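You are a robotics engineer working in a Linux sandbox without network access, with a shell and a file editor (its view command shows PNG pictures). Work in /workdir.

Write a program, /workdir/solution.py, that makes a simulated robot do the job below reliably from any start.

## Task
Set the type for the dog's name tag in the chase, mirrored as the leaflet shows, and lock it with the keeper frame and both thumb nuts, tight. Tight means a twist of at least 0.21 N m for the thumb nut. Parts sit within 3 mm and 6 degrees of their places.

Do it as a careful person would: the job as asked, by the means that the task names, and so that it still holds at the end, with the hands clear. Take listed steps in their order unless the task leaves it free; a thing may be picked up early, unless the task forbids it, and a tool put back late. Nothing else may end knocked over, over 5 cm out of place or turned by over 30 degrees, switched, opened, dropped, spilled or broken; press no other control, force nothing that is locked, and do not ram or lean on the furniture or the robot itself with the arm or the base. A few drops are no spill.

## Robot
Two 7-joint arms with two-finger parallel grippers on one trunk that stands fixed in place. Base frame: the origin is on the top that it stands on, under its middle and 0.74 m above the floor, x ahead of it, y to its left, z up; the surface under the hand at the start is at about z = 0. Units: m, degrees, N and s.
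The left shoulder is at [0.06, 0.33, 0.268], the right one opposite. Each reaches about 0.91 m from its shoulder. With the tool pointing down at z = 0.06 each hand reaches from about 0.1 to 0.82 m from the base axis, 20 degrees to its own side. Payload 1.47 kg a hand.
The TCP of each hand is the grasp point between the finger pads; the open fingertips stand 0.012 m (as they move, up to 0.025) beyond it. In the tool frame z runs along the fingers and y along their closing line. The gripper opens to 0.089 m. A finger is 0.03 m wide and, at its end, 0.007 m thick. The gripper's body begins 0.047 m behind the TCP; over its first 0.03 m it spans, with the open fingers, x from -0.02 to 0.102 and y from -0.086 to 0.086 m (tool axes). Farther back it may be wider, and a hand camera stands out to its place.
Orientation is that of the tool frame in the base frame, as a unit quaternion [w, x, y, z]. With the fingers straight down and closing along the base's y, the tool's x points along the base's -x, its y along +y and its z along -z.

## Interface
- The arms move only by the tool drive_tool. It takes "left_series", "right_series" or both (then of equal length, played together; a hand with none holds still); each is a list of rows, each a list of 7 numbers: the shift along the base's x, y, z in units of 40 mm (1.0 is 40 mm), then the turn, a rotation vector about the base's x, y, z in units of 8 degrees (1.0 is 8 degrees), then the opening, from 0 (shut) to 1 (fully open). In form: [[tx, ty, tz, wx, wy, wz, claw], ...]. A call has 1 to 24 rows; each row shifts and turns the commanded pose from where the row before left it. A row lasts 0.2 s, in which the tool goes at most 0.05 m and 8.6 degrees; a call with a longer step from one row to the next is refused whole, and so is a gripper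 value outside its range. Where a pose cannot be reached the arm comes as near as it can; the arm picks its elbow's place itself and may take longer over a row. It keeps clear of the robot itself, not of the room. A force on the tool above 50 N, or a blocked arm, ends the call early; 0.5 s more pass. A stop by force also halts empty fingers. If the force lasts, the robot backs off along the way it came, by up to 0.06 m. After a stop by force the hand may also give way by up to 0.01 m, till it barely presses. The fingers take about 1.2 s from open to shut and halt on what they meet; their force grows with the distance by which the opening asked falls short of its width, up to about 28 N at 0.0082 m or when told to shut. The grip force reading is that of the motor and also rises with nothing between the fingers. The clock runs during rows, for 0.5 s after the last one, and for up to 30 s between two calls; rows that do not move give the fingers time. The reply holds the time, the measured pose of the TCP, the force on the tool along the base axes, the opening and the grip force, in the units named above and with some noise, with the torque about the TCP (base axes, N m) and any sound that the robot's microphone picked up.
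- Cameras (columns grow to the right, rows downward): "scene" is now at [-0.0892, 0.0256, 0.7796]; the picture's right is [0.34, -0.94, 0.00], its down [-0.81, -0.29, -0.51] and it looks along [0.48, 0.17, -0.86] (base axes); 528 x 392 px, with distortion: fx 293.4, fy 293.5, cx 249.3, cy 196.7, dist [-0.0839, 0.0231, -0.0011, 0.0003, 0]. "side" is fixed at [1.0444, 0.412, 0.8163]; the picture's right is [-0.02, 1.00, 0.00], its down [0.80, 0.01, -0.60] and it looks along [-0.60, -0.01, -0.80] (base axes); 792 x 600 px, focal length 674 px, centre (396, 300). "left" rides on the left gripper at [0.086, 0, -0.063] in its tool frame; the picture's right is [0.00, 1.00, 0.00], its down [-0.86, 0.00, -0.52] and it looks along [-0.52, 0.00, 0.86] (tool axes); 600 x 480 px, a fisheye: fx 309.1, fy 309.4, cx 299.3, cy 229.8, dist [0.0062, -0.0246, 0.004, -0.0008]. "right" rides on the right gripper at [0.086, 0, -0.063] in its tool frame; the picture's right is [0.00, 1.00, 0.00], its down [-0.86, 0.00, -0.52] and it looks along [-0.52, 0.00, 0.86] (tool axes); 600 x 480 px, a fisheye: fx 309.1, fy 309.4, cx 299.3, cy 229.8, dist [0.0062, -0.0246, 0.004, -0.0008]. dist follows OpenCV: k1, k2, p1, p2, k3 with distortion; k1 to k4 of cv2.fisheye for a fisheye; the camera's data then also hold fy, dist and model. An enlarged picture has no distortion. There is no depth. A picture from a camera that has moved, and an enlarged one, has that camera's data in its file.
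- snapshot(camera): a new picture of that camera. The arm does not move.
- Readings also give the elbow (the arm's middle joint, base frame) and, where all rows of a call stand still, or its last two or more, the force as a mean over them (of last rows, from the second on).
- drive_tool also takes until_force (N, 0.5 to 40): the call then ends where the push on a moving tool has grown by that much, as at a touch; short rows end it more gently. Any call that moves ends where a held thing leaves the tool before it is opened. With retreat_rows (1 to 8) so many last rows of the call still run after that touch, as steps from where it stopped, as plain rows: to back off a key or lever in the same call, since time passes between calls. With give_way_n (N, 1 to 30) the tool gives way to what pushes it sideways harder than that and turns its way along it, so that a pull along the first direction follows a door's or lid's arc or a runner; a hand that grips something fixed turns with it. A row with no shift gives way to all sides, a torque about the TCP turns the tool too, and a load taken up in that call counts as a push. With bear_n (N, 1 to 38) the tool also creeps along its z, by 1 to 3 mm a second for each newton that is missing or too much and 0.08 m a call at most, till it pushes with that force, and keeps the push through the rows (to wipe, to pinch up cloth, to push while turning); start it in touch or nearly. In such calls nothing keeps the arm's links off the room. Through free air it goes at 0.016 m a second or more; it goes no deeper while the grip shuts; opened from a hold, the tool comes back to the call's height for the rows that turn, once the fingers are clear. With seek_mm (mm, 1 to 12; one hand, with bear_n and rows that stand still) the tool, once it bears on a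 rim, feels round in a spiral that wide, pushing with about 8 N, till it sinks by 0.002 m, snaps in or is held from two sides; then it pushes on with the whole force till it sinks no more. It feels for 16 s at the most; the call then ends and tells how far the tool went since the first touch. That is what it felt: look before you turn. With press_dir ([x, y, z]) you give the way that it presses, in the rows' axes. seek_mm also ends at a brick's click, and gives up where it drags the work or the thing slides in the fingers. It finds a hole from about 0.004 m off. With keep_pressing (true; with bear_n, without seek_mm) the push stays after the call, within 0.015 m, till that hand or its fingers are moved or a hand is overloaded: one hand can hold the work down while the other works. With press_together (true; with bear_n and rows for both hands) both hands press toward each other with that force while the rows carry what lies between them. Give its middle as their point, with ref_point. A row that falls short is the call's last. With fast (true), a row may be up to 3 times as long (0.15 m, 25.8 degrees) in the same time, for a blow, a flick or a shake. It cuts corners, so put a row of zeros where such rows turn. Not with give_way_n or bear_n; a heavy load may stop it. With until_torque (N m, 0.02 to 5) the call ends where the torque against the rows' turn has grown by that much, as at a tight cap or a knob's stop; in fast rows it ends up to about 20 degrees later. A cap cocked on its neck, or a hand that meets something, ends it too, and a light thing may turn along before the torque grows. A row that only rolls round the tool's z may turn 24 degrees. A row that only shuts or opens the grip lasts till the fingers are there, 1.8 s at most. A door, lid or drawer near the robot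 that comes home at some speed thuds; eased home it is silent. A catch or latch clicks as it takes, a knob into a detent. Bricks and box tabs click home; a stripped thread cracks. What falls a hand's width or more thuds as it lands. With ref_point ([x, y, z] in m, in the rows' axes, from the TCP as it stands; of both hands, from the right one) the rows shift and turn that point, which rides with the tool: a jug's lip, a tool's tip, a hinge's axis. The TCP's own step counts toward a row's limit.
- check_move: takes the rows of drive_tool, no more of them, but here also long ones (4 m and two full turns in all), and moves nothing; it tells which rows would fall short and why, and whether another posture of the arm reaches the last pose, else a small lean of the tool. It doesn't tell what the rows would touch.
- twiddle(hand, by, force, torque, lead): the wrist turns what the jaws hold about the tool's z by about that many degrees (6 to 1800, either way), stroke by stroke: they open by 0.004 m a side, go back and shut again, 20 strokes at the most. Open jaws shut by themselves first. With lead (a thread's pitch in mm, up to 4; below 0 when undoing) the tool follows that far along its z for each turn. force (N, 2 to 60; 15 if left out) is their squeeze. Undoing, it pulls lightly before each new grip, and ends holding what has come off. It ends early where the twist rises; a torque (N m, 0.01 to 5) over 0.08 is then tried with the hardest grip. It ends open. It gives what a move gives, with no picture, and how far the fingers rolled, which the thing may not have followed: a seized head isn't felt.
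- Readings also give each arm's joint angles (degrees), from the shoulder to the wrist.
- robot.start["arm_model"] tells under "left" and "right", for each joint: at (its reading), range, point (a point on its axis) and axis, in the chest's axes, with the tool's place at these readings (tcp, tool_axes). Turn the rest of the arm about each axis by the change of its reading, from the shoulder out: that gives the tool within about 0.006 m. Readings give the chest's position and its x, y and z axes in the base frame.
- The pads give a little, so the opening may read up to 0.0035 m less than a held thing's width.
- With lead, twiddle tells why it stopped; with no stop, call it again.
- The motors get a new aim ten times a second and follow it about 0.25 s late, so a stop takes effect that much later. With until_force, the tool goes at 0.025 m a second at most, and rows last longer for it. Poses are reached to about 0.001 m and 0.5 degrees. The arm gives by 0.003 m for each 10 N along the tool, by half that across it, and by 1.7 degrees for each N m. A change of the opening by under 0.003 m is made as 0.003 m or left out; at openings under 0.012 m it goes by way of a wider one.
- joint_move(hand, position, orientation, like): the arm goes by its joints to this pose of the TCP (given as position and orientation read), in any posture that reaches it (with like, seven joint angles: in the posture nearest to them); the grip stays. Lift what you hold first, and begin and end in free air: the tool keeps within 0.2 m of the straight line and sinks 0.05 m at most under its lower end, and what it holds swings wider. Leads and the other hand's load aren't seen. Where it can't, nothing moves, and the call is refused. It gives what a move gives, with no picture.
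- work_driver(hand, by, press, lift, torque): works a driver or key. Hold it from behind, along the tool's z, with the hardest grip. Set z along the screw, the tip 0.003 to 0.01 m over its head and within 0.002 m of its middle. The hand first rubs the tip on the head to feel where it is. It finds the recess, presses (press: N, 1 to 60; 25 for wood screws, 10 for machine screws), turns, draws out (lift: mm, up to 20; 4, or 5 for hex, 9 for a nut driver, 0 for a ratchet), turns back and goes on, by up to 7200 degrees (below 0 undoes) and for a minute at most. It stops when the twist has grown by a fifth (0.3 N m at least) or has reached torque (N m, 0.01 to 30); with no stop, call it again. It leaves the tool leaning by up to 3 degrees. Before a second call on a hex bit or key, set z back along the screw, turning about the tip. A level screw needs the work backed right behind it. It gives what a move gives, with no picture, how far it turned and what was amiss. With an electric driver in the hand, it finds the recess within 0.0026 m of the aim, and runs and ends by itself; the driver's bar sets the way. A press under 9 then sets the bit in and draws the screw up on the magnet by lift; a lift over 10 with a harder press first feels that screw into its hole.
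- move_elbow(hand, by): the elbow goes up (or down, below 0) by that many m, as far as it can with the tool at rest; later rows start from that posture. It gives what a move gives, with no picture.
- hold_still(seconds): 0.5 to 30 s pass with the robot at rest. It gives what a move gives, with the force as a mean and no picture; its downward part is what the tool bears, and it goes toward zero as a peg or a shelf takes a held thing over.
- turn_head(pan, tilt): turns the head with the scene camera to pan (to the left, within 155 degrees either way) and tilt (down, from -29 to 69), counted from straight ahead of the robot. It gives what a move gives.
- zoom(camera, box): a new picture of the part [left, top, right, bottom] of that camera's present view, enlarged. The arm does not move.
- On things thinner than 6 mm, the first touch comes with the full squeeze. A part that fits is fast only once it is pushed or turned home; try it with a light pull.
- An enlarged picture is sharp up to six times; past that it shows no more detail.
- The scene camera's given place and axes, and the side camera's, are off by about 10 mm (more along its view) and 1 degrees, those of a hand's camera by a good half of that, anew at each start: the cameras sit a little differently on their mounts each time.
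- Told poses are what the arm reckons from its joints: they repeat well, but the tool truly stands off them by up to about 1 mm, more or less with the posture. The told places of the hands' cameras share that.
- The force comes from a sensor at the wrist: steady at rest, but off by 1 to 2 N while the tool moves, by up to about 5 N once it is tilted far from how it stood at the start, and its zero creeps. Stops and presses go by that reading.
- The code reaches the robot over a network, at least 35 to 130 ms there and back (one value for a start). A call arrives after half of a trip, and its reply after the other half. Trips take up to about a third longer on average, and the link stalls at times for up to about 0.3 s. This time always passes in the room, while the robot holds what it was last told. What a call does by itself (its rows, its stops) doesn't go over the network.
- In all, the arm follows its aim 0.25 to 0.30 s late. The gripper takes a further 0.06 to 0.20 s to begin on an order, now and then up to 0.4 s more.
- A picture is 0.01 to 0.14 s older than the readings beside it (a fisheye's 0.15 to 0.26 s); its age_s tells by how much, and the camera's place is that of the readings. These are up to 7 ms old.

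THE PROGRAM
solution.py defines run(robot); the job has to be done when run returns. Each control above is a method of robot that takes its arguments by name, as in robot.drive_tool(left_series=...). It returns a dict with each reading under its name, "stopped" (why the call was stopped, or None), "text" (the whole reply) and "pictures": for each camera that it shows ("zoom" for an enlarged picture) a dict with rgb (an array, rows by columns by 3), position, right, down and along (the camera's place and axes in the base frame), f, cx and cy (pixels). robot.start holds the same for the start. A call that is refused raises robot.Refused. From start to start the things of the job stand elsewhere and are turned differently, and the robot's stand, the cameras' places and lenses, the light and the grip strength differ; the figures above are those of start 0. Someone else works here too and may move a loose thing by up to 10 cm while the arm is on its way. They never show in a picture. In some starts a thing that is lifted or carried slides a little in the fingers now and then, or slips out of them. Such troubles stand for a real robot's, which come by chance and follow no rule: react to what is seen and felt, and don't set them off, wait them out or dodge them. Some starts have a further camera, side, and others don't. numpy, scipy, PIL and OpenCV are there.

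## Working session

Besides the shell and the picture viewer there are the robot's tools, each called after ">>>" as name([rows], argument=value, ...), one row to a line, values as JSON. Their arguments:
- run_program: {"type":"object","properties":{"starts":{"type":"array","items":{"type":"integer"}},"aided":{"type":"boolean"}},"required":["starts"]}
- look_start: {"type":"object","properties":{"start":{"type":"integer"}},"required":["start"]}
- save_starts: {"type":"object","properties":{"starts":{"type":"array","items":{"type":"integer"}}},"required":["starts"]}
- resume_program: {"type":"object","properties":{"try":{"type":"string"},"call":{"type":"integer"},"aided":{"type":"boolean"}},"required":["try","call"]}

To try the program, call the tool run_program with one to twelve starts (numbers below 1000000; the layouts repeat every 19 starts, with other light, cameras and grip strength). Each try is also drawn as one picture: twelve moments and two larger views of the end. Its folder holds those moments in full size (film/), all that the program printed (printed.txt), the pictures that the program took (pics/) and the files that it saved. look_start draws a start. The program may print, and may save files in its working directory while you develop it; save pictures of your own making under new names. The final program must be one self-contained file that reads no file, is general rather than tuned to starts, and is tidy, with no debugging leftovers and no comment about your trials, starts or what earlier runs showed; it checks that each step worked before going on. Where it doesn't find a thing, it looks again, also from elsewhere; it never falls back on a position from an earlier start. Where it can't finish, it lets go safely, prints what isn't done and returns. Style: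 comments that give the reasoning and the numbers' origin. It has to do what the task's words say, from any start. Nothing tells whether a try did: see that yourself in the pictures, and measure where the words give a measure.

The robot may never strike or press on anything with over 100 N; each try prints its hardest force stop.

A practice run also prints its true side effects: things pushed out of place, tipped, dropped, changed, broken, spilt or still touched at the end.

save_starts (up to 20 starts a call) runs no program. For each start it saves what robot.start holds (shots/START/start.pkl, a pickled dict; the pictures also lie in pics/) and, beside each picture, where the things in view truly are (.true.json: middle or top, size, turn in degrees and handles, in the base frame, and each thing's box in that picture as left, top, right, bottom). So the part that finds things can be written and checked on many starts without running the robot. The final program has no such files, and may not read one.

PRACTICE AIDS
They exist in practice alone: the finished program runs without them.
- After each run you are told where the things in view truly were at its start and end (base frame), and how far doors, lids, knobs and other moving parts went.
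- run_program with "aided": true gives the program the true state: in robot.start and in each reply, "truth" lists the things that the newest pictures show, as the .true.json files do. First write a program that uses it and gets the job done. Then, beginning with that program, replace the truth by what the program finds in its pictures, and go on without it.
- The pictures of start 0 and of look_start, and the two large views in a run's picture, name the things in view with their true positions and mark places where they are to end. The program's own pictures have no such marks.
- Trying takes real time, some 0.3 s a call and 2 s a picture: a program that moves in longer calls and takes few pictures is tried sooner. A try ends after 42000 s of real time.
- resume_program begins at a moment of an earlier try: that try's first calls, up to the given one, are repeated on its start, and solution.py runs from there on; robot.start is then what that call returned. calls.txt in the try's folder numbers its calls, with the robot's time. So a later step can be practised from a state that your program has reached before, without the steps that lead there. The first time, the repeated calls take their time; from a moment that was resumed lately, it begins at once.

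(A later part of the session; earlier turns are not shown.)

```bash
cd /workdir; cat src/e_bench.py src/e_fallen.py
```

```text
# ---------------------------------------------------------------- the bench

def square(centre, half):
    return grid([-half, 0, half], [-half, 0, half], [0, BLOCK_HEIGHT]) + [*centre, 0]


TILES = grid(range(-60, 1000, 240), range(-720, 721, 240), [0])[:, :2]  # all that the arms reach
TILE_HALF = 145  # neighbouring tiles overlap by more than a block's size
SURE = 0.87  # a glyph seen from afar or half hidden can match a wrong one by up to 0.86


class Head:
    """The scene camera. Its pan axis stands 160 mm behind the mast's foot."""

    def __init__(self, robot):
        self.robot, self.aim, self.whole = robot, None, None

    @staticmethod
    def aim_for(spot):
        """Pan and tilt, in coarse steps so that one turn serves several tiles. The robot
        may stand with its back to a wall, so the head turns by 35 degrees at most."""
        x, y = spot[0] + 160, spot[1]
        return 35 * int(np.clip(round(np.degrees(np.arctan2(y, x)) / 35), -1, 1)), 69 if np.hypot(x, y) < 550 else 50

    def face(self, spot):
        if self.aim != self.aim_for(spot):
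            self.aim = self.aim_for(spot)
            self.robot.turn_head(pan=self.aim[0], tilt=self.aim[1])
            self.whole = View(self.robot.snapshot(camera='scene')['pictures']['scene'])
        return self.whole

    def look(self, points):
        return View(self.robot.zoom(camera='scene', box=self.whole.box_round(points, 2))['pictures']['zoom'])


def merged(parts):
    """Drop each sighting that an earlier one in the list already accounts for. There
    are two nuts; their sightings are one if no farther apart than the head may be off."""
    kept = []
    for part in parts:
        same = 45 if part.name == 'nut' else np.inf
        if all(apart(part.pose, old.pose) > (same if old.name == part.name else 18) for old in kept):
            kept.append(part)
    return kept


class Bench:
    """What is known of the table: the chase, the loose parts and those in their places."""

    def __init__(self, robot, hands, room):
        self.hands, self.room, self.head = hands, room, Head(robot)
        self.chase, self.leaflet, self.lost, self.head_error = None, None, None, np.eye(4)
        self.loose, self.seated, self.overviews, self.rest = [], [], [], []

    def named(self, name):
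        return [part for part in self.loose if part.name == name]

    def placed(self):
        return [Part(part.name, self.chase @ part.pose) for part in self.seated]

    def fixtures(self):
        """The chase as the slot's floor, sides and ends, its screw tabs and studs, and the keeper's rest."""
        chase, end, side = self.chase, (HALF_LENGTH - SLOT_LENGTH / 2) / 2, (35 - SLOT_WIDTH / 2) / 2
        solids = [box(chase, HALF_LENGTH, 35, -CHASE_HEIGHT, -SLOT_DEPTH), box(chase, 130, 12, -CHASE_HEIGHT, -14)]
        for way in (-1, 1):
            solids += [box(chase @ shift(y=way * (35 - side)), HALF_LENGTH, side, -SLOT_DEPTH, 0),
                       box(chase @ shift(way * (HALF_LENGTH - end)), end, 35, -SLOT_DEPTH, 0),
                       box(chase @ shift(way * STUD_X), 2.2, 2.2, 0, STUD_HEIGHT - 2)]
        return solids + self.rest

    def solids(self, but=None):
        """The low things that fingers might meet."""
        return self.fixtures() + [part_solid(part) for part in self.loose + self.placed() if part is not but]

    def is_on_chase(self, part):
        x, y, _ = apply(inverse(self.chase), part.pose[:3, 3])
        return abs(x) < 130 and abs(y) < 35

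    def lose(self, name, pose, part=None):
        """Note that a part has to be looked for, beginning at a pose."""
        self.lost = Part(name, pose)
        self.loose = [other for other in self.loose if other is not part]

    def is_bare(self, name, pose):
        """Whether a part put there would have plain table all round it."""
        x, y, _ = size_of(name)
        points = apply(pose, grid(np.linspace(-x / 2 - 25, x / 2 + 25, int(x / 10) + 6), np.linspace(-y / 2 - 25, y / 2 + 25, 9), [0]))
        return (gap_to(self.solids(), balls(points + [0, 0, 3], 0)) > 0
                and any(share_in(view, view.masks['table'], points) > 0.98 for view in self.overviews))

    def look(self, hand, points=None, screens=()):
        """A hand's picture that knows what stands in its way."""
        view = hand.look(points)
        view.screens = [*finger_solids(hand.pose, hand.opening), *screens]
        return view

    def close_look(self, hand, name, pose, margin=4):
        """A picture of a part, which all other things may hide."""
        middle = (pose @ centre_of(name))[None, :3, 3]
        others = [solid for solid in self.solids() if solid.distance(middle)[0] > 0]
        return self.look(hand, None if name == 'keeper' else corners_of(name, pose, margin), others)

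    def tiles(self, camera, spots, half):
        """Enlarged pictures of those squares in which a camera sees some table."""
        if camera is not self.head:
            whole = camera.look()
            self.overviews.append(whole)
        for spot in spots:
            whole = self.head.face(spot) if camera is self.head else whole
            points = grid(np.linspace(-half, half, 9), np.linspace(-half, half, 9), [0]) + [*spot, 0]
            if share_in(whole, whole.masks['table'], points) > 0.15:
                yield camera.look(square(spot, half)), spot

    def find_fixtures(self):
        """The chase and the leaflet's easel behind it, by the head."""
        spots = sorted(TILES, key=lambda spot: np.hypot(spot[0] - 400, spot[1]))
        found = (find_chase(view, spot, 250) for view, spot in self.tiles(self.head, spots, 250))
        self.chase = next((pose for pose in found if pose is not None), None)
        if self.chase is None:
            raise Trouble('the chase was not found')
        # The leaflet faces whoever works at the chase's front.
        guess = self.chase @ shift(0, 200, -CHASE_HEIGHT)
        found = (find_leaflet([self.head.face(apply(self.chase, [0, y, 0]))], guess, 400, 45) for y in (200, 500, -300))
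        self.leaflet = next((pose for pose in found if pose is not None), None)
        if self.leaflet is None:
            raise Trouble('the leaflet was not found, so the arms cannot keep clear of it')
        self.room.furnish(self.chase, self.leaflet, 45)

    def fix_chase(self, hand):
        """Find the chase from a hand above it. The head is off by up to 40 mm, and by much
        the same all over the table, so this also corrects what the head sees."""
        rough, found = self.chase, find_chase(hand.look(), self.chase[:2, 3], 200)
        if found is None:
            raise Trouble('the hand does not see the chase')
        self.chase = found
        self.chase = self.measure_chase([self.chase_view(hand)], reaches=(6, 4, 2, 1, 0.6))
        self.head_error = shift(*(rough - self.chase)[:2, 3])
        self.leaflet = inverse(self.head_error) @ self.leaflet
        self.room.furnish(self.chase, self.leaflet, 28)

    def fix_leaflet(self):
        """Parts may lie close by the easel, so it is fitted to the hands' overviews."""
        found = find_leaflet(self.overviews, self.leaflet, 30, 3)
        if found is not None:
            self.leaflet = found
            self.room.furnish(self.chase, self.leaflet, 10)

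    def believable(self, view, part):
        """False for the leaflet's drawings, the screws in the arms' feet and all on the chase."""
        spot = part.pose[None, :3, 3]
        return not (self.is_on_chase(part) or gap_to(self.room.bases, balls(spot, 6)) < 0
                    or easel(self.leaflet, 0).hides(view.pose[:3, 3], spot)[0])

    def sightings(self, camera, near):
        """Yields what a camera finds, tile by tile, beginning near a pose if one is given."""
        order = Head.aim_for if near is None else lambda spot: np.hypot(*(spot - near[:2, 3]))
        for view, spot in self.tiles(camera, sorted(TILES, key=order), TILE_HALF):
            whole = self.head.whole if camera is self.head else self.overviews[-1]
            parts = scan(view, spot, TILE_HALF) + list(find_keeper(whole, spot, 260))
            if camera is self.head:
                parts = [Part(p.name, inverse(self.head_error) @ p.pose, p.score - 0.05) for p in parts]
            yield [part for part in parts if self.believable(view, part)]

    def take_in(self, view, spot, but=None):
        """Note the standing parts that a hand's picture shows round a spot, and give them."""
        found = [p for p in (*scan(view, spot, 140), *find_keeper(view, spot, 260))
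                 if self.believable(view, p) and p.name != but]
        found.sort(key=lambda p: -p.score)
        self.loose = merged([p for p in found if p.score > SURE] + self.loose + found)
        return [p for p in found if p in self.loose]

    def look_round(self, hand, part):
        """From a hover, find a part and its neighbours afresh: any may have been moved.
        Gives the close picture of the part."""
        self.loose.remove(part)
        same = [p for p in self.take_in(self.look(hand), part.pose[:2, 3]) if p.name == part.name]
        if not same:
            self.lose(part.name, part.pose)
            raise Trouble(f'the {part.name} is not where it was seen')
        seen = min(same, key=lambda p: apart(p.pose, part.pose))
        self.loose[self.loose.index(seen)] = part
        turns = [seen.pose @ turn(z=angle) for angle in symmetries(part.name)]
        pose = min(turns, key=lambda p: abs(wrap(yaw_of(p) - yaw_of(part.pose))))
        view = self.close_look(hand, part.name, pose)
        if part.name == 'keeper':
            part.pose, share = refine('keeper', pose, [view], [3, 3, 3, 0, 0, 2], [3, 1.5, 0.7])
        else:
            part.pose, share = pinpoint(part.name, pose, view, 2.5)
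        if share < 0.5:
            self.lose(part.name, part.pose, part)
            raise Trouble(f'the {part.name} is not seen clearly')
        return view

    def known_solids(self, name):
        """All known things, and those of them that have a part's colour."""
        fixed, parts = self.fixtures() + MAST + self.room.bases + [easel(self.leaflet, 0)], self.loose + self.placed()
        alike = [part_solid(p) for p in parts if COLOURS.get(p.name, 'brass') == COLOURS.get(name, 'brass')]
        return fixed + [part_solid(p) for p in parts], alike + (fixed if name == 'nut' else fixed[-1:])

    def note_rest(self):
        """The keeper's rest, two bars and a spine, is an obstacle that stays behind."""
        for keeper in self.named('keeper'):
            self.rest = [box(keeper.pose @ shift(x), half_x, half_y, -REST_HEIGHT, 0)
                         for x, half_x, half_y in ((-82, 8, 34), (82, 8, 34), (0, 82, 10))]

    def chase_view(self, hand, *load):
        return self.look(hand, None, [part_solid(part) for part in (*self.loose, *self.placed(), *load)])

    def measure_chase(self, views, along=0.0, reaches=(2.5, 1.2, 0.6)):
        """The chase as a hand sees it from where it is, truest at x = along. The arm's
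        reckoning is off by up to 1 mm, differently in each posture, so this is done anew for
        each part. The fit may tilt, as the camera's own tilt is known to 0.3 degrees only."""
        pose, share = refine('chase', self.chase, views, [5, 5, 0.7, 0.3, 0.3, 2], reaches)
        if share < 0.6:
            raise Trouble('the chase is not seen clearly')
        return level(*apply(pose, [along, 0, 0]), yaw_of(pose)) @ shift(-along)


# ---------------------------------------------------------------- fallen parts
# A part that slips out of the fingers may end on any face, on the chase or leaning on
# something. Its pose is found by comparing its outline with three pictures taken round it.

COLOURS = {'nut': 'grey', 'keeper': 'blue'}  # the blocks are of brass
SAMPLES = 48  # rays a side


def pieces_of(name):
    """A part as convex solids in its own frame."""
    x, y, z = size_of(name)
    if name in GLYPHS:
        return [box(shift(), x / 2, y / 2, 0, 10), box(shift(), x / 2, BODY_DEPTH / 2, 0, BODY_HEIGHT + 0.8)]
    if name == 'nut':
        return [post(0, 0, 13.6, BOSS_HEIGHT, z), post(0, 0, 7, 0, BOSS_HEIGHT)]
    return [box(shift(), x / 2, y / 2, 0, z)]


def centre_of(name):
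    return shift(z=size_of(name)[2] / 2)


class Clues:
    """What one picture says about a fallen part along the rays to some points: 1 where it has
    the part's colour, -1 where it has not, and little where a known thing would look the same."""

    def __init__(self, name, view, points, solids, alike):
        self.name, self.eye = name, view.pose[:3, 3]
        self.rays = points - self.eye
        colour = view.masks[COLOURS.get(name, 'brass')]
        size = int(1.35 * max(size_of(name)) * view.scale(points.mean(0)))
        wide = cv2.morphologyEx(colour, cv2.MORPH_OPEN, np.ones((size, size)), borderValue=0)  # floor, wall, paper
        pixels = view.project(points)
        own, dark, wide = (view.sample(pixels.reshape(-1, SAMPLES, 2), mask).ravel()
                           for mask in (colour, view.masks['dark'], cv2.dilate(wide, np.ones((7, 7)))))
        telling = (self.first(alike, 2.5) == np.inf) & (wide < 0.5)
        self.plain = (own * np.where(telling, 1, 0.1) - (1 - own)) * view.shows(pixels)
        self.dark = (np.clip(2 * dark + own, 0, 2) - 1) * view.shows(pixels) * np.where(telling, 1, 0.1)
        self.free = self.first(solids + view.screens, -0.5)

    def first(self, solids, margin):
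        return np.min([np.full(len(self.rays), np.inf), *(s.entry(self.eye, self.rays, margin) for s in solids)], 0)

    def agreement(self, poses, pieces):
        """For each pose, the sum of the clues that the part would cover, and their number.
        A block's top and a nut's bore are dark; the keeper's window tells nothing."""
        eye, rays = (self.eye - poses[:, None, :3, 3]) @ poses[:, :3, :3], self.rays @ poses[:, :3, :3]
        depth = np.min([piece.entry(eye, rays) for piece in pieces], 0)
        covered = depth < self.free
        x, y, z = np.moveaxis(eye + np.where(covered, depth, 0)[..., None] * rays, 2, 0)
        if self.name in GLYPHS:
            clues = np.where(z > BODY_HEIGHT, self.dark, self.plain)
        elif self.name == 'nut':
            clues = np.where(np.hypot(x, y) < 3.3, 3 * self.dark, self.plain)
        else:
            clues = np.where((np.abs(x) < 68) & (np.abs(y) < 11), 0, self.plain)
        return (clues * covered).sum(1), (np.abs(clues) * covered).sum(1)


def suspects(name, views, spot, half, solids, alike):
    """Places within half of a spot, likeliest first, where all pictures show the part's colour."""
    ticks, heights = np.linspace(-half, half, 2 * SAMPLES), np.arange(6, 60, 7)
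    points = grid(ticks + spot[0], ticks + spot[1], heights)
    points = points.reshape(len(ticks), len(ticks), -1, 3).transpose(2, 0, 1, 3).reshape(-1, 3)
    clues = [Clues(name, view, points, solids, alike) for view in views]
    votes = np.array([np.where(c.free < 1, 0, np.maximum(c.plain, np.minimum(c.dark, 0))) for c in clues])
    votes = np.where(votes.min(0) > -0.5, votes.mean(0), -0.3).reshape(len(heights), len(ticks), -1)
    spread = max(size_of(name)) / 5
    votes = gaussian_filter(votes, [0.7, *[spread / (ticks[1] - ticks[0])] * 2])
    for _ in range(3):
        best = votes.argmax()
        if votes.flat[best] < (-0.2 if name == 'keeper' else 0):
            return
        yield points[best]
        votes[np.linalg.norm((points - points[best])[:, :2], axis=1).reshape(votes.shape) < 6 * spread] = -1


def bare_edges(name, pose, view):
    """Those of all a part's edges that a picture shows, whichever way the part lies."""
    if name == 'nut':
        model = np.vstack([EDGES[name], circle(13.2, BOSS_HEIGHT, 48), circle(6.7, 0, 32), circle(3.3, 0, 24)])
    elif name == 'keeper':
        model = np.vstack([EDGES[name], EDGES[name] - [0, 0, 7.2, 0, 0, 0]])
    else:
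        corners = [((x * WIDTH[name] / 2, y * depth / 2, low), (x * WIDTH[name] / 2, y * depth / 2, high), count)
                   for x, y in product((-1, 1), repeat=2)
                   for depth, low, high, count in ((FOOT_DEPTH, 0, 10, 6), (BODY_DEPTH, 10, BODY_HEIGHT, 14))]
        model = np.vstack([WALLS[name], lines(*corners), EDGES[name][::3]])
    eye, points = apply(inverse(pose), view.pose[:3, 3]), apply(pose, model[:, :3])
    behind = np.any([piece.entry(eye, model[:, :3] - eye, -0.9) < 1 for piece in pieces_of(name)], 0)
    return model[~behind & view.shows(view.project(points), 8) & view.sees(points)]


def match_edges(name, pose, views):
    """An outline leaves open which end is which, so the part's edges are fitted each way
    round. Gives the best pose and the share of its edges that the pictures show. Pictures
    from different sides disagree by up to 1 mm, so each is shifted before it is counted."""
    middle, fits = centre_of(name), []
    for flip, spin in product((0, 180), (0, 90, 180, 270) if name in GLYPHS else (0,)):
        fit = pose @ middle @ turn(x=flip) @ turn(z=spin) @ inverse(middle)
        for reaches in (3, 2), (1.5, 1):
            sightings = [(view, bare_edges(name, fit, view)) for view in views]
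            sightings = [(view, model) for view, model in sightings if len(model) >= 10]
            if len(sightings) < 2:
                return pose, 0.0
            fit, _ = fit_edges(sightings, fit, [2, 2, 2, 6, 6, 6 * (name != 'nut')], reaches)
        fits.append((fit, np.mean([fit_edges([one], fit, [1, 1, 1, 0, 0, 0], (1, 0.6))[1] for one in sightings])))
    say('  ways', np.round([s for _, s in fits], 2))
    return max(fits, key=lambda fit: fit[1])


def locate(name, views, close_views, spot, solids, alike):
    """The pose of a part near a spot, or None if it is not there. Of 1200 random turns, those
    whose outlines agree best with the pictures are improved by ever smaller random steps."""
    reach, pieces, rng = 0.5 * np.linalg.norm(size_of(name)) + 10, pieces_of(name), np.random.default_rng(0)
    ticks, corners = np.linspace(-reach, reach, SAMPLES), corners_of(name, inverse(centre_of(name)), -2)
    clues = []
    for view in views:
        across = np.linalg.svd((spot - view.pose[:3, 3])[None])[2][1:]
        clues.append(Clues(name, view, spot + grid(ticks, ticks, [0])[:, :2] @ across, solids, alike))

    def rate(middles):
        poses = middles @ inverse(centre_of(name))
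        value, count = sum(np.hstack([c.agreement(chunk, pieces) for chunk in np.array_split(poses, len(poses) // 20 + 1)])
                           for c in clues)
        sunk = np.maximum(-(middles[:, 2, :3] @ corners.T + middles[:, 2, 3:]).min(1) - 1, 0)
        return value - 20 * sunk, count

    def steps(count, move, spin):
        step = np.tile(np.eye(4), (count, 1, 1))
        sizes = rng.normal(size=(count, 6)) * (rng.random((count, 6)) < 0.6)
        step[:, :3, 3] = sizes[:, :3] * move
        step[:, :3, :3] = Rotation.from_rotvec(sizes[:, 3:] * spin, degrees=True).as_matrix()
        step[0] = np.eye(4)
        return step

    middles = np.tile(shift(*spot), (1200, 1, 1))
    middles[:, :3, :3] = Rotation.random(1200, random_state=0).as_matrix()
    middles[:, 2, 3] = np.maximum(spot[2], (middles[:, 2, :3] @ corners.T).max(1))
    middles = middles[np.argsort(-rate(middles)[0])]
    for keep, size in ((24, 1), (24, 1), (16, 0.8), (16, 0.6), (12, 0.5), (12, 0.4), (8, 0.3), (6, 0.3), (6, 0.2),
                       (4, 0.2), (4, 0.15), (4, 0.1), (2, 0.1), (2, 0.1), (2, 0.06), (2, 0.06)):
        trials = middles[:keep, None] @ steps(keep * 40, reach / 7 * size, 12 * size).reshape(keep, 40, 4, 4)
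        trials[:, 0] = middles[:keep]
        values = rate(trials.reshape(-1, 4, 4))[0].reshape(keep, 40)
        middles = trials[np.arange(keep), values.argmax(1)][np.argsort(-values.max(1))]
    pose, share = match_edges(name, middles[0] @ inverse(centre_of(name)), close_views)
    (value,), (count,) = rate((pose @ centre_of(name))[None])
    say('  suspect', spot, (pose @ centre_of(name))[:3, 3], pose[:3, 2], round(value / max(count, 200), 2), round(share, 2))
    # Right poses score 0.6 to 0.95 by the outline and over 0.5 by the edges.
    return pose if value > 0.45 * max(count, 200) and share > 0.4 else None


def rank(pose):
    """How many quarter turns a part is from upright."""
    return int(round(np.arccos(np.clip(pose[2, 2], -1, 1)) / (np.pi / 2)))


def face_pairs(name):
    """The opposite faces by which a part can be held: a frame midway between them with y
    across, their distance, their half sizes along x and z, and what the pads must miss."""
    if name == 'keeper':
        return [(shift(x, 0, KEEPER_HEIGHT / 2), KEEPER_WIDTH, (12, 4), []) for x in (0, -40, 40, -75, 75)
                ] + [(shift(x, y, KEEPER_HEIGHT / 2), 13.2, (12, 4), []) for x in (0, -40, 40) for y in (-18.4, 18.4)]  # its rails
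    if name == 'nut':
        return [(level(0, 0, (BOSS_HEIGHT + NUT_HEIGHT) / 2, yaw), NUT_WIDTH, (4, 4.5), []) for yaw in range(0, 180, 30)
                ] + [(centre_of(name) @ turn(x=90), NUT_HEIGHT, (5, 5), [])]
    half = WIDTH[name] / 2
    return [(shift(z=(FOOT_HEIGHT + BODY_HEIGHT) / 2), BODY_DEPTH, (half, 12), pieces_of(name)[:1]),
            (shift(z=FOOT_HEIGHT / 2), FOOT_DEPTH, (half, FOOT_HEIGHT / 2), []),
            (level(0, 0, BODY_HEIGHT / 2, 90), WIDTH[name] - 0.4, (BODY_DEPTH / 2, BODY_HEIGHT / 2), []),
            (centre_of(name) @ turn(x=90), BLOCK_HEIGHT, (half - 2, 6), [])]


def fallen_grasps(name, pose, solids, spare=SPARE):
    """Grasps for a part in any pose, each with a face on which it can then lay the part down.
    The hand clears the table from 33 degrees with the camera down to 70 with it up, so one
    carry turns a part by a quarter at most. The pads go where they cover most of its faces."""
    spot, grasps = pose[None, :3, 3], []
    solids = [solid for solid in solids if solid.distance(spot)[0] < size_of(name)[0] / 2 + 80]
    spots = grid(range(-24, 25, 2), [0], np.arange(-6, 20, 1.5))  # of the fingertips
    for (frame, width, (half_x, half_z), avoid), side, quarter, lean in product(
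            face_pairs(name), (0, 180), (0, 90, 180, 270), (-30, -22, -10, 0, 15, 30, 45, 60, 68)):
        rest = turn(y=quarter) @ inverse(frame)
        rest = shift(z=-corners_of(name, rest)[:, 2].min()) @ rest
        aim = turn(y=-quarter) @ turn(z=side) @ DOWN @ turn(y=lean)
        slopes = (pose @ frame @ aim)[2]
        if (not -33 <= np.degrees(np.arctan2(slopes[0], -slopes[2])) <= 70 or abs(slopes[1]) > 0.6
                or name == 'keeper' and quarter):
            continue
        face = apply(inverse(aim), grid(np.linspace(-half_x, half_x, 9), [0], np.linspace(-half_z, half_z, 9)))
        x, _, z = (face[:, None] - spots).T
        cover = ((np.abs(x) < 14) & (z < -1.5) & (z > -30)).mean(1)
        tools = spots - [0, 0, tip_reach(width)]
        fingers = np.vstack([finger_balls(width), finger_balls(width + spare)])
        centres = apply(frame @ aim, (tools[:, None] + fingers[:, :3]).reshape(-1, 3))
        there = apply(pose, centres)
        gaps = [there[:, 2], apply(rest, centres)[:, 2], *(s.distance(centres) for s in avoid),
                *(s.distance(there) for s in solids)]
        gap = (np.min(gaps, 0).reshape(len(spots), -1) - fingers[:, 3]).min(1)
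        costs = np.where((gap > 1.3) & (cover > 0.25), 80 * np.maximum(0.7 - cover, 0) - 3 * np.minimum(gap, 4) - cover, np.inf)
        if costs.min() < np.inf:
            cost = costs.min() + 13 + 100 * rank(rest) + 0.1 * abs(lean) + 20 * (abs(slopes[1]) + (1 + slopes[2]) / 2)
            grasps.append(Grasp(name, frame @ aim @ shift(*tools[costs.argmin()]), width,
                                cost + 0.3 * abs(frame[0, 3]) + abs(frame[1, 3]), spare, rest))
    return grasps
```

```bash
cd /workdir; sed -n 1,340p src/f_task.py
```

```text
# ---------------------------------------------------------------- the job

class Move:
    """One carry: which hand takes a part how, in which of its equal-looking poses, and
    where to. final tells the part's place from a spot on the way. Once the part is gripped,
    held is its pose in the tool frame."""

    def __init__(self, cost, hand, grasp, source, goal, final):
        self.cost, self.hand, self.grasp, self.name = cost, hand, grasp, grasp.name
        self.source, self.goal, self.final = source, goal, final
        self.held = None

    @property
    def pose(self):
        return self.hand.pose @ self.held

    @property
    def load(self):
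        return load_balls(self.name, self.held)

    @property
    def is_gripped(self):
        return self.held is not None and self.hand.opening > 6  # nothing held is under 14 mm wide

    def tool(self, pose):
        return pose @ inverse(self.held)


def pick_rise(name):
    return 130 if name == 'keeper' else RISE  # the long keeper has to fit into the picture


class Planner:
    """Chooses hand and grasp. A part that no upright grasp takes straight to its place
    (too far, too near the mast, hemmed in) is first moved to a free spot."""

    def __init__(self, bench):
        self.bench, self.room, self.hands = bench, bench.room, bench.hands
        self.barred = []  # tool poses that the robot turned down

    def cheapest(self, hand, grasp, poses, solids, rise=RISE):
        best = np.inf, None
        for pose in poses:
            tool = pose @ grasp.tool
            if any(who is hand and is_near(tool, bad, 8, 8) for who, bad in self.barred):
                continue
            cost = self.room.access(hand, tool, grasp.fingers, grasp.load, solids, rise)
            # A grasp that the hand is lined up for already is kept.
            cost += 8 * (not is_near(hand.pose, tool, 160, 12))
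            best = min(best, (cost, pose), key=lambda option: option[0])
        return best

    def takes(self, name, pose, grasps, solids):
        """(cost, hand, grasp, pose) of each way to pick a part up, cheapest first."""
        turns = symmetries(name) if Part(name, pose).is_standing else [0]
        poses, options = [pose @ turn(z=angle) for angle in turns], []
        for hand, grasp in product(self.hands, grasps):
            cost, source = self.cheapest(hand, grasp, poses, solids, pick_rise(name))
            if cost < np.inf:
                options.append((cost + grasp.cost, hand, grasp, source))
        return sorted(options, key=lambda option: option[0])

    def direct(self, name, pose, place, solids):
        goals = [self.bench.chase @ place @ turn(z=angle) for angle in symmetries(name)]
        moves = []
        for cost, hand, grasp, source in self.takes(name, pose, setting_grasps(name), solids):
            more, goal = self.cheapest(hand, grasp, goals, solids)
            if more < np.inf:
                moves.append(Move(cost + more, hand, grasp, source, goal, True))
        return min(moves, key=lambda move: move.cost, default=None)

    def onward(self, name, pose, place, solids):
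        """The cost of the next carry from a spot: to the part's place, or nearer to upright."""
        if rank(pose) == 0:
            move = self.direct(name, pose, place, solids)
            return move.cost if move else np.inf
        grasps = [grasp for grasp in fallen_grasps(name, pose, solids) if rank(grasp.rest) < rank(pose)]
        return min([cost - 100 * rank(grasp.rest) for cost, _, grasp, _ in self.takes(name, pose, grasps, solids)],
                   default=np.inf)

    def free_spot(self, name, hand, grasp, place, solids):
        """A pose on bare table, near the chase, that this grasp can reach and the next can leave."""
        chase, best, tries = self.bench.chase, (np.inf, None), 0
        spots = sorted(apply(chase, grid(range(-330, 331, 55), range(-220, 221, 55), [0])),
                       key=lambda spot: np.linalg.norm(spot - chase[:3, 3]))
        for x, y, _ in spots:
            for yaw in range(0, 360, 30):
                spot = level(x, y, 0, yaw_of(chase) + yaw)
                pose = spot @ grasp.rest
                cost = self.cheapest(hand, grasp, [pose], solids)[0] if self.bench.is_bare(name, spot) else np.inf
                if cost < min(best[0], 40):
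                    tries += 1
                    best = min(best, (cost + self.onward(name, pose, place, solids), pose), key=lambda option: option[0])
            if best[0] < 70 or tries > 60:
                break
        return best[1]

    @staticmethod
    def choices(part, solids):
        """Yields lists of grasps for moving a part aside; the last has the fingers barely open."""
        if part.is_standing:
            yield fetching_grasps(part.name)
        for spare in (SPARE, 5):
            yield fallen_grasps(part.name, part.pose, solids, spare)

    def plan(self, part, place):
        name, solids = part.name, self.bench.solids(but=part)
        move = self.direct(name, part.pose, place, solids) if part.is_standing else None
        if move and move.cost < 90:
            return move
        for grasps in self.choices(part, solids):
            for cost, hand, grasp, source in self.takes(name, part.pose, grasps, solids)[:12]:
                if move and cost > move.cost - 50:
                    return move
                goal = self.free_spot(name, hand, grasp, place, solids)
                if goal is not None:
                    return Move(cost, hand, grasp, source, goal, False)
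        if move is None:
            self.bench.lose(name, part.pose, part)  # it may have been misread
            raise Trouble(f'no hand can take the {name} where it is')
        return move

    def viewpoints(self, spot, height):
        """A hand and up to three poses from which its camera sees a spot from different sides."""
        fingers, best = finger_balls(FULL_OPENING), (0, None, [])
        for hand in self.hands:
            options, chosen, worth = [], [], 0
            for lean, heading in product((0, 25, -25), range(0, 360, 30)):
                tool = level(*spot, 0, heading) @ turn(y=lean) @ shift(z=height) @ DOWN
                joints, eye = hand.kinematics.solve(tool), apply(tool, hand.mount[:3, 3])
                if (joints is not None and self.room.gap(hand, joints, fingers) > 12
                        and not any(s.hides(eye, np.array([[*spot, 20]]))[0] for s in MAST + self.room.furniture)):
                    options.append(((eye - [*spot, 0]) / np.linalg.norm(eye - [*spot, 0]), lean, tool))
            for _ in options[:3]:
                # Sights 35 degrees apart will do; an upright hand is preferred.
                gains = [min([0.6, *(np.linalg.norm(sight - other[0]) for other in chosen)]) - abs(lean) / 250
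                         for sight, lean, _ in options]
                chosen.append(options[np.argmax(gains)])
                worth += max(gains)
            best = max(best, (worth, hand, [tool for _, _, tool in chosen]), key=lambda option: option[0])
        return best[1:]


class Job:
    def __init__(self, robot):
        self.robot = robot
        self.hands = [Hand(robot, side) for side in ('left', 'right')]
        self.room = Room(self.hands)
        self.bench = Bench(robot, self.hands, self.room)
        self.planner = Planner(self.bench)
        self.move = None  # the carry under way
        self.doubt = False  # whether the set type may have been knocked
        self.undone = []

    # ------------------------------------------------------------ getting about

    def swing_to(self, hand, goal, load=np.zeros((0, 4))):
        """To a posture, round all that is tall; the other arm is parked first."""
        for other in self.hands:
            if other is not hand and not self.is_parked(other):
                self.swing_to_alone(other, self.room.parked[other], np.zeros((0, 4)))
        self.swing_to_alone(hand, goal, load)

    def swing_to_alone(self, hand, goal, load):
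        path = self.room.route(hand, goal, np.vstack([finger_balls(hand.opening), load]))
        if path is None:
            raise Trouble('there is no free way')
        for via in path:
            for hop in hops(hand.kinematics, hand.joints, via):
                self.hop(hand, hop)

    def hop(self, hand, goal, halvings=2):
        """With a load, the robot refuses some long turns of the wrist but takes their halves."""
        try:
            hand.swing(goal)
        except self.robot.Refused:
            if not halvings:
                raise
            for joints in (hand.joints + goal) / 2, goal:
                self.hop(hand, joints, halvings - 1)
        if hand.stopped:
            raise Trouble(hand.stopped)

    def is_parked(self, hand):
        return np.abs(hand.joints - self.room.parked[hand]).max() < 8

    def travel(self, hand, pose, load=np.zeros((0, 4))):
        if is_near(hand.pose, pose, 40, 20):
            if not hand.move(pose):
                raise Trouble(hand.stopped)
            return
        goal = hand.kinematics.solve(pose)
        if goal is None:
            raise Trouble('a pose is out of reach')
        self.swing_to(hand, goal, load)
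        hand.rest()

    def get_ready(self):
        """Park the arms, calibrate their cameras and find the chase."""
        for hand in self.hands:
            # Straight up first: the hands may start beside the easel, which is 265 high.
            if hand.pose[2, 3] < 340:
                hand.move(shift(z=340 - hand.pose[2, 3]) @ hand.pose)
        for hand in self.hands:
            hand.swing(self.room.parked[hand])
            hand.rest()
        for hand in self.hands:
            if hand.calibrate() < 0.8 and hand.calibrate() < 0.6:
                raise Trouble('a hand camera does not show the fingers')
            hand.grip(FULL_OPENING)
        self.bench.find_fixtures()
        fingers, options = finger_balls(FULL_OPENING), []
        for hand, heading in product(self.hands, (90, -90, 45, -45, 135, -135, 0, 180)):
            tool = self.bench.chase @ turn(z=heading) @ shift(-20, 0, 130) @ DOWN
            options.append((self.room.access(hand, tool, fingers, fingers, []) + heading % 90, hand, tool))
        _, hand, tool = min(options, key=lambda option: option[0])
        self.travel(hand, tool)
        self.bench.fix_chase(hand)

    def cameras(self):
        """Yields one camera after another, each from a place of its own: the parked hands
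        look back at the robot's feet; with joint 6 raised they look out over the table."""
        for change in ((0, 0), (0, -35), None, (25, -20), (-15, -20), (45, 0)):
            if change is None:
                self.swing_to(self.hands[-1], self.room.parked[self.hands[-1]])
                yield self.bench.head
                continue
            for hand in self.hands:
                goal = self.room.parked[hand] + [change[0], 0, 0, 0, 0, change[1], 0]
                if self.room.gap(hand, goal, finger_balls(FULL_OPENING)) > 12:
                    self.swing_to(hand, goal)
                    hand.grip(FULL_OPENING)
                    yield hand

    def search(self, wanted, near=None, least=1):
        """Look over the table, with at least so many cameras, until the wanted names are known."""
        bench, known, found = self.bench, self.bench.loose, []

        def complete():
            bench.loose = merged(known + sorted(found, key=lambda part: -part.score))
            sure = [part.name for part in bench.loose if part.score > SURE]
            return all(sure.count(name) >= wanted.count(name) for name in wanted)

        for count, camera in enumerate(self.cameras(), 1):
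            for parts in bench.sightings(camera, near):
                found += parts
                if near is not None and complete():
                    return
            if complete() and count >= least:
                return

    def survey(self):
        self.search([name for name, _ in STEPS], least=4)
        self.bench.fix_leaflet()
        self.bench.note_rest()

    def tour(self, spot, height):
        """Yields a hand at each of its viewpoints round a spot."""
        hand, tools = self.planner.viewpoints(spot, height)
        for tool in tools:
            try:
                self.travel(hand, tool)
            except (Trouble, self.robot.Refused):
                continue
            hand.grip(FULL_OPENING)
            yield hand

    def examine(self, name, spot):
        """Look round a spot for a part in any pose: from high up for things of its colour,
        then closely at each of them. Notes the part if it is one of them."""
        bench, views = self.bench, []
        for hand in self.tour(spot, 200):
            views.append(bench.look(hand))
            bench.take_in(views[-1], spot, but=name)
        bench.overviews += views
        if len(views) < 2:
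            return False
        solids, alike = bench.known_solids(name)
        for point in suspects(name, views, spot, 150, solids, alike):
            wide, close = [], []
            for hand in self.tour(point[:2], 200 if name == 'keeper' else 125):
                wide.append(bench.look(hand))
                close.append(bench.close_look(hand, name, shift(*point) @ inverse(centre_of(name)), 20))
            pose = locate(name, wide, close, point, solids, alike) if len(wide) > 1 else None
            if pose is not None:
                part = Part(name, pose @ shift(z=KEEPER_HEIGHT) @ DOWN if name == 'keeper' and pose[2, 2] < 0 else pose)
                if part.is_standing:
                    part.pose = level(*part.pose[:2, 3], part.pose[2, 3] * (name == 'keeper'), yaw_of(part.pose))
                bench.loose.append(part)
                return True
        return False

    def find(self, name, near):
        """Look for a lost part where it was last, on the chase, with all cameras, and then
        spot by spot. From afar a fallen part may pass for a standing one."""
        bench, known = self.bench, self.bench.named(name)
        if self.examine(name, near[:2, 3]) or apart(near, bench.chase) > 60 and self.examine(name, bench.chase[:2, 3]):
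            return
        self.search([name] * (len(known) + 1), near)
        for part in [part for part in bench.named(name) if part not in known][:1]:
            bench.loose.remove(part)
            if not self.examine(name, part.pose[:2, 3]):
                bench.loose.append(part)
            return
        for spot in sorted(TILES, key=lambda spot: np.hypot(*(spot - near[:2, 3]))):
            if any(share_in(view, view.masks['table'], square(spot, 100)) > 0.3 for view in bench.overviews):
                if self.examine(name, spot):
                    return

    # ------------------------------------------------------------ taking and carrying

    def line_up(self, part, place):
        """Hover over a part in the grasp that suits where it really is."""
        view, looked_with = None, None
        for _ in range(6):
            move = self.planner.plan(part, place)
            hand, way = move.hand, approach(move.source @ move.grasp.tool, pick_rise(part.name))
            if hand is not looked_with or not is_near(hand.pose, way[0], 25, 15):
                hand.grip(move.grasp.opening)
                try:
                    self.travel(hand, way[0])
                except self.robot.Refused:
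                    self.planner.barred.append((hand, way[-1]))
                    continue
                if part.is_standing:
                    view, looked_with = self.bench.look_round(hand, part), hand
                    continue
            if hand.can_move(*way):
                return move, view
            self.planner.barred.append((hand, way[-1]))
        raise Trouble(f'no grasp of the {part.name} holds up to a closer look')

    def grip_exactly(self, move, first_view):
        """Centre the fingers on a standing part and shut them. Gives the part's pose."""
        hand, grasp, name = move.hand, move.grasp, move.name
        # Two views from different heights tell how high a small part is by the arm's reckoning.
        spin, view = 2 * (name != 'nut'), self.bench.close_look(hand, name, move.source)
        views = [view] if name == 'keeper' else [first_view, view]
```

```bash
cd /workdir; sed -n 341,680p src/f_task.py
```

```text
        pose, _ = refine(name, move.source, views, [2, 2, 2, 0, 0, spin], [1.6, 0.8, 0.5])
        pose, share = refine(name, pose, [view], [1, 1, 0, 0, 0, spin], [0.8, 0.5])
        say('  at grasp', P(move.source), P(pose), round(share, 2))
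        if share < 0.6:
            raise Trouble(f'the {name} is not between the fingers')
        hand.move(pose @ grasp.tool, speed=20)
        hand.grip(0)
        view = self.bench.close_look(hand, name, pose)
        pose, share = refine(name, pose, [view], [1, 1, 0, 0, 0, spin], [1.2, 0.8, 0.5])
        say('  gripped', hand.opening, P(grasp.tool @ inverse(hand.pose) @ pose), round(share, 2))
        if abs(hand.opening - grasp.width + 1.5) > 3.5 or share < 0.5:
            raise Trouble(f'the {name} was not gripped squarely')
        return pose

    def pick(self, part, move, first_view):
        """Take a part from its hover and lift it."""
        hand, name = move.hand, move.name
        self.bench.loose.remove(part)
        hand.grip(move.grasp.opening)
        way = approach(move.source @ move.grasp.tool, pick_rise(name))
        if not hand.move(*way, until_force=5):
            self.planner.barred.append((hand, way[-1]))
            raise Trouble(f'the fingers met something on their way to the {name}')
        if part.is_standing:
            move.held = inverse(hand.pose) @ self.grip_exactly(move, first_view)
        else:
            hand.grip(0)
            move.held = inverse(move.grasp.tool)
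            say('  gripped', hand.opening, move.grasp.width)
        if not hand.move(shift(z=12) @ hand.pose, approach(hand.pose, pick_rise(name))[0], speed=80):
            raise Trouble(hand.stopped)
        if not move.is_gripped:
            raise Trouble(f'the {name} did not come up with the fingers')

    def check_hold(self, move):
        """Follow the part if it has slid in the fingers. True if it has not."""
        hand, name, pose = move.hand, move.name, move.pose
        if not move.is_gripped:
            raise Trouble(f'the {name} slipped out of the fingers')
        seen, share = track(name, pose, self.bench.close_look(hand, name, pose, 8))
        say('  tracked', np.r_[step_between(np.eye(4), inverse(pose) @ seen)], round(share, 2))
        if share < 0.55:
            raise Trouble(f'the {name} has slid far in the fingers')
        if is_near(seen, pose, 0.8, 2):
            return True
        move.held = inverse(hand.pose) @ seen
        return False

    def put_down(self, move, goal):
        """Lay the part down by touch, since it may have slid in the fingers."""
        hand, (hover, above, tool) = move.hand, approach(move.tool(goal))
        self.travel(hand, hover, move.load)
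        if hand.move(above, until_force=4):
            hand.move(shift(z=-5) @ tool, speed=10, until_force=3)
        say('  down', bool(hand.stopped), (move.pose - goal)[:3, 3], hand.force)
        if not move.is_gripped:
            raise Trouble(f'the {move.name} slipped out of the fingers')
        part = Part(move.name, goal)
        if part.is_standing and is_near(move.pose, goal, 5, 5):
            self.bench.loose.append(part)
        else:
            self.bench.lose(move.name, move.pose)
        self.release(move)

    def release(self, move, rise=RISE):
        hand, move.held = move.hand, None
        hand.grip(move.grasp.opening)
        hover, above, _ = approach(hand.pose, rise)
        hand.move(above, hover)

    # ------------------------------------------------------------ setting

    def look_at_place(self, move, place, aside, low):
        """Bring the part beside its place, first to a hover and then down to a height of
        low, and measure the chase from both. Gives the chase's pose."""
        hand, bench, chase, views = move.hand, self.bench, self.bench.chase, []
        self.travel(hand, move.tool(chase @ shift(*aside, RISE) @ place), move.load)
        for height in (RISE, low):
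            if views and not hand.move(*[move.tool(chase @ shift(*aside, z) @ place) for z in (RISE, low)], until_force=4):
                raise Trouble(f'the {move.name} met something above its place')
            self.check_hold(move)
            views.append(bench.chase_view(hand, Part(move.name, move.pose)))
            chase = bench.measure_chase(views, place[0, 3])
            say('  chase', P(chase))
        return chase

    def lower_into(self, move, chase, place, start, depth, force):
        """Lower the part from a height above its place till it touches, and try again a
        little aside if that is more than depth too high: the arm sticks by up to 0.5 mm."""
        hand = move.hand
        for i, (dx, dy) in enumerate([(0, 0), (0, 0), (-0.9, 0), (0, 0.9), (0, -0.9), (0.9, 0)]):
            while not hand.move(move.tool(chase @ shift(dx, dy, start) @ place), until_force=5) or not self.check_hold(move):
                if hand.stopped:
                    raise Trouble(f'the {move.name} met something above its place')
            give = {'give_way_n': 2} if i else {}
            hand.move(move.tool(chase @ shift(dx, dy, -depth) @ place), speed=12, until_force=force, **give)
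            self.check_hold(move)
            miss = inverse(chase @ place) @ move.pose
            say('  in', bool(hand.stopped), P(miss), hand.force)
            if abs(miss[2, 3]) < depth and miss[2, 2] > np.cos(np.radians(1.5)):
                return
            hand.move(shift(z=start - miss[2, 3]) @ hand.pose, speed=30)
        raise Trouble(f'the {move.name} does not go into its place')

    def set_block(self, move, place):
        """Each block goes into the free part of the slot and is slid up to its neighbour."""
        hand, name = move.hand, move.name
        aside = 0.5 if name == ROW[-1] else 3.0
        chase = self.look_at_place(move, place, (3, 0), SLOT_DEPTH + 4)
        self.lower_into(move, chase, shift(aside) @ place, SLOT_DEPTH + 4, 2.5, 7)
        if name != ROW[-1]:
            hand.move(shift(*(chase[:3, :3] @ [-aside - 2, 0, 0.4])) @ hand.pose, speed=6, until_force=5)
            say('  slid', bool(hand.stopped), P(inverse(place) @ inverse(chase) @ move.pose))
        self.release(move)
        if not self.sits(hand, name, chase @ place):
            raise Trouble(f'the {name} does not sit in its place')

    def sits(self, hand, name, pose):
        """Whether a block stands at a pose, within the 3 mm and well within the 6 degrees allowed."""
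        seen, share = pinpoint(name, pose, self.bench.close_look(hand, name, pose), 3)
        say('  set', name, P(inverse(pose) @ seen), round(share, 2))
        return share > 0.6 and is_near(seen, pose, 3, 4)

    def set_keeper(self, move, place):
        """The keeper would hide the chase, so that is measured from beside it."""
        hand, start = move.hand, BLOCK_HEIGHT - SLOT_DEPTH + 6
        chase = self.look_at_place(move, place, (0, 45), start)
        self.lower_into(move, chase, shift(-0.3) @ place, start, 2.5, 5)
        self.release(move, 100)
        seen, share = refine('keeper', chase @ place, [self.bench.look(hand)], [1, 1, 1, 0, 0, 1], [1.5, 0.8, 0.5])
        say('  set', P(inverse(chase @ place) @ seen), round(share, 2))
        if share < 0.55 or not is_near(seen, chase @ place, 2.5, 2):
            raise Trouble('the keeper does not lie flat on the chase')

    def find_stud(self, move, place):
        """The stud's foot, from two pictures taken 40 mm apart with the nut in the hand."""
        hand, views = move.hand, []
        stud = self.bench.chase @ shift(place[0, 3])
        over = move.tool(self.bench.chase @ shift(z=36) @ place)
        self.travel(hand, shift(z=RISE - 36) @ over, move.load)
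        for side in (-20, 20):
            hand.move(over @ shift(y=side))
            views.append(self.bench.look(hand, apply(stud, grid([-11, 11], [-11, 11], [6, STUD_HEIGHT + 2]))))
            stud, share = pinpoint('stud', stud, views[-1], 5)
            say('  stud', P(stud), round(share, 2))
        stud, share = refine('stud', stud, views, [2, 2, 3, 0, 0, 0], [1.2, 0.6, 0.3])
        say('  stud', P(stud), round(share, 2))
        if share < 0.6:
            raise Trouble('the stud is not seen clearly')
        return stud

    def set_nut(self, move, place):
        """The nut's bore slips 6.5 mm over the stud's tip before the thread takes."""
        stud = self.find_stud(move, place)
        on_tip = shift(z=STUD_HEIGHT - 6.5) @ turn(z=yaw_of(place))
        self.lower_into(move, stud, on_tip, 11, 3, 4)
        move.held = None
        move.hand.roll(STROKE - move.hand.wound, 65, PITCH * (STROKE - move.hand.wound) / 360, give_way_n=2)
        self.screw_down(move.hand, move.grasp, stud)

    def resume_nut(self, part):
        """Screw down a nut that is found on its stud."""
        grasp, solids = standing_grasp('nut', 0), self.bench.solids()
        poses = [level(*part.pose[:3, 3], yaw) for yaw in symmetries('nut')]
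        cost, nut, hand = min([(*self.planner.cheapest(hand, grasp, poses, solids), hand) for hand in self.hands],
                              key=lambda option: option[0])
        if cost == np.inf:
            raise Trouble('no hand can get at the nut on its stud')
        self.move, way = Move(cost, hand, grasp, nut, nut, True), approach(nut @ grasp.tool)
        hand.grip(grasp.opening)
        self.travel(hand, way[0])
        if not hand.move(*way, until_force=5):
            raise Trouble('the fingers met something on their way to the nut')
        self.screw_down(hand, grasp, level(*nut[:2, 3], CHASE_HEIGHT))

    def screw_down(self, hand, grasp, stud):
        """Run the nut down, six turns, and tighten it on the keeper.
        Fingers that slip round the nut have given it all the twist they can; so twists are
        tried from high to low until the wrist feels one."""
        nut = hand.pose @ inverse(grasp.tool)

        def stroke(angle, spin, twist, **options):
            """Grip afresh and turn. The call starts with free fingers, which makes the twist
            that ends it a true one. They open by 2.5 mm a side only, to pass the end block."""
            nonlocal nut
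            hand.grip(NUT_WIDTH + 5)
            if hand.wound + angle > STROKE + 10:
                hand.roll(-STROKE - hand.wound)
            nut = self.find_on_stud(hand, level(*nut[:3, 3], yaw_of(hand.pose)), stud)
            hand.move(nut @ grasp.tool, speed=20)
            hand.opening_asked = 0
            hand.roll(angle, spin, PITCH * angle / 360, until_torque=twist, **options)
            say('  stroke', P(inverse(stud) @ nut), twist, bool(hand.stopped), round(hand.wound), hand.torque)
            return bool(hand.stopped)

        tight = any(stroke(2 * STROKE, 65, 0.12, give_way_n=2) and any(stroke(60, 20, twist) for twist in TWISTS)
                    for _ in range(14))
        hand.grip(NUT_WIDTH + 5)
        nut = self.find_on_stud(hand, nut, stud)
        say('  tight', tight, P(inverse(stud) @ nut))
        hand.move(shift(z=RISE) @ hand.pose)
        if not tight or nut[2, 3] - stud[2, 3] > KEEPER_HEIGHT + 2.5:
            self.undone.append('a thumb nut is on its stud but not tight')

    def find_on_stud(self, hand, nut, stud):
        """The nut's pose, seen from between the open fingers."""
        for reach in (2.5, 4):
            view = self.bench.close_look(hand, 'nut', nut, reach + 2)
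            seen, share = refine('nut', nut, [view], [2, 2, 2, 0, 0, 0], [reach, 1.4, 0.8, 0.5])
            if share > 0.5 and apart(seen, stud) < 4:
                return seen
        raise Trouble('the nut is not on its stud')

    # ------------------------------------------------------------ the whole

    def recover(self):
        """After a trouble: put back what is still held, or else open, draw back and look anew."""
        move = self.move
        if move is None:
            return
        hand, self.doubt = move.hand, True
        say('  recover', move.hand.opening, P(move.hand.pose))
        if move.is_gripped:
            hand.move(shift(z=max(CHASE_HEIGHT + 35 - move.pose[2, 3], 0)) @ hand.pose, speed=40)
            self.put_down(move, move.source)
        else:
            self.bench.lose(move.name, hand.pose @ inverse(move.grasp.tool))
            if hand.pose[2, 3] < 110:
                self.release(move)
        self.move = None

    def inspect(self):
        """Check the set type, which a falling part may have knocked. From the first block
        that is out of place the row has to be set anew. Under the keeper it cannot move."""
        bench, blocks = self.bench, self.bench.placed()
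        if 0 < len(blocks) <= len(ROW):
            unseen = blocks
            for hand in self.tour(np.mean([block.pose[:2, 3] for block in blocks], 0), 135):
                unseen = [block for block in unseen if not self.sits(hand, block.name, block.pose)]
                if not unseen:
                    break
            else:
                first = blocks.index(unseen[0])
                bench.loose += [block for block in blocks[first:] if block not in unseen]
                del bench.seated[first:]
        self.doubt = False

    def carry(self, part, place):
        """Take a part to its place, or to a spot on the way."""
        bench = self.bench
        self.move, view = move, _ = self.line_up(part, place)
        say(part.name, move.hand.side, np.r_[move.grasp.tool[:3, 3], move.grasp.tool[:3, 2], move.grasp.width], round(move.cost), move.final, P(move.goal), move.goal[:3, 2])
        self.pick(part, move, view)
        if move.final:
            setter = {'keeper': self.set_keeper, 'nut': self.set_nut}.get(part.name, self.set_block)
            setter(move, inverse(bench.chase) @ move.goal)
            bench.seated.append(Part(part.name, place))
        else:
            self.put_down(move, move.goal)
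        self.move = None

    def adopt(self, name, place):
        """Go on with a part that has fallen into its own place. True if there is one."""
        for part in self.bench.named(name):
            there = inverse(self.bench.chase @ place) @ part.pose
            if name == 'nut':  # it rests on the thread's start 7.5 mm above its place
                fits = apart(there, shift()) < 3 and there[2, 3] < 9.5 and there[2, 2] > np.cos(np.radians(8))
            else:
                fits = any(is_near(there, turn(z=angle), 2, 2.5) for angle in symmetries(name))
            if fits:
                self.bench.loose.remove(part)
                if name == 'nut':
                    self.resume_nut(part)
                self.bench.seated.append(Part(name, place))
                self.move = None
                return True
        return False

    def advance(self):
        """Do the next thing that the next step needs. False if its part cannot be found."""
        bench = self.bench
        self.recover()
        name, place = STEPS[len(bench.seated)]
        if bench.lost or not bench.named(name):
            lost, bench.lost = bench.lost or Part(name, bench.chase), None
            self.find(lost.name, lost.pose)
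            return lost.name != name or bool(bench.named(name))
        if self.adopt(name, place):
            return True
        in_way = [part for part in bench.loose if bench.is_on_chase(part) and part.name in dict(STEPS)]
        if in_way:  # from the row's free end
            part = max(in_way, key=lambda part: (inverse(bench.chase) @ part.pose)[0, 3])
            self.carry(part, place if part.name == name else dict(STEPS)[part.name])
        elif self.doubt:
            self.inspect()
        else:
            self.carry(min(bench.named(name), key=lambda part: apart(part.pose, bench.chase @ place)), place)
        return True

    def work(self):
        """Go through the steps until one of them has failed too often or lacks its part."""
        seated, failures = self.bench.seated, [0] * len(STEPS)
        for _ in range(100):
            step = len(seated)
            if step == len(STEPS) or failures[step] >= 8:
                return
            try:
                failures[step] += 4 * (not self.advance())
            except (Trouble, self.robot.Refused) as trouble:
                print(f'{STEPS[step][0]}: {trouble}')
                failures[step] += 1

    def let_go(self):
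        """Lower what is still held straight down till it touches, and open."""
        move = self.move
        if move and move.is_gripped:
            move.hand.move(shift(z=-move.pose[2, 3] - 15) @ move.hand.pose, until_force=4)
            self.release(move)

    def park(self):
        for hand in self.hands:
            self.swing_to(hand, self.room.parked[hand])

    def finish(self):
        """Leave with empty hands, however far the job got."""
        for action in self.recover, self.let_go, self.park:
            try:
                action()
            except (Trouble, self.robot.Refused) as trouble:
                print(f'while clearing up: {trouble}')


STROKE = 135  # of joint 7 either way; beyond it the arm would move its elbow
TWISTS = 0.4, 0.3, 0.25, 0.23  # N m, all above the 0.21 asked for
STEPS = [*((name, place_in_row(name)) for name in ROW), ('keeper', shift()),
         ('nut', shift(-STUD_X, 0, KEEPER_HEIGHT)), ('nut', shift(STUD_X, 0, KEEPER_HEIGHT))]
```

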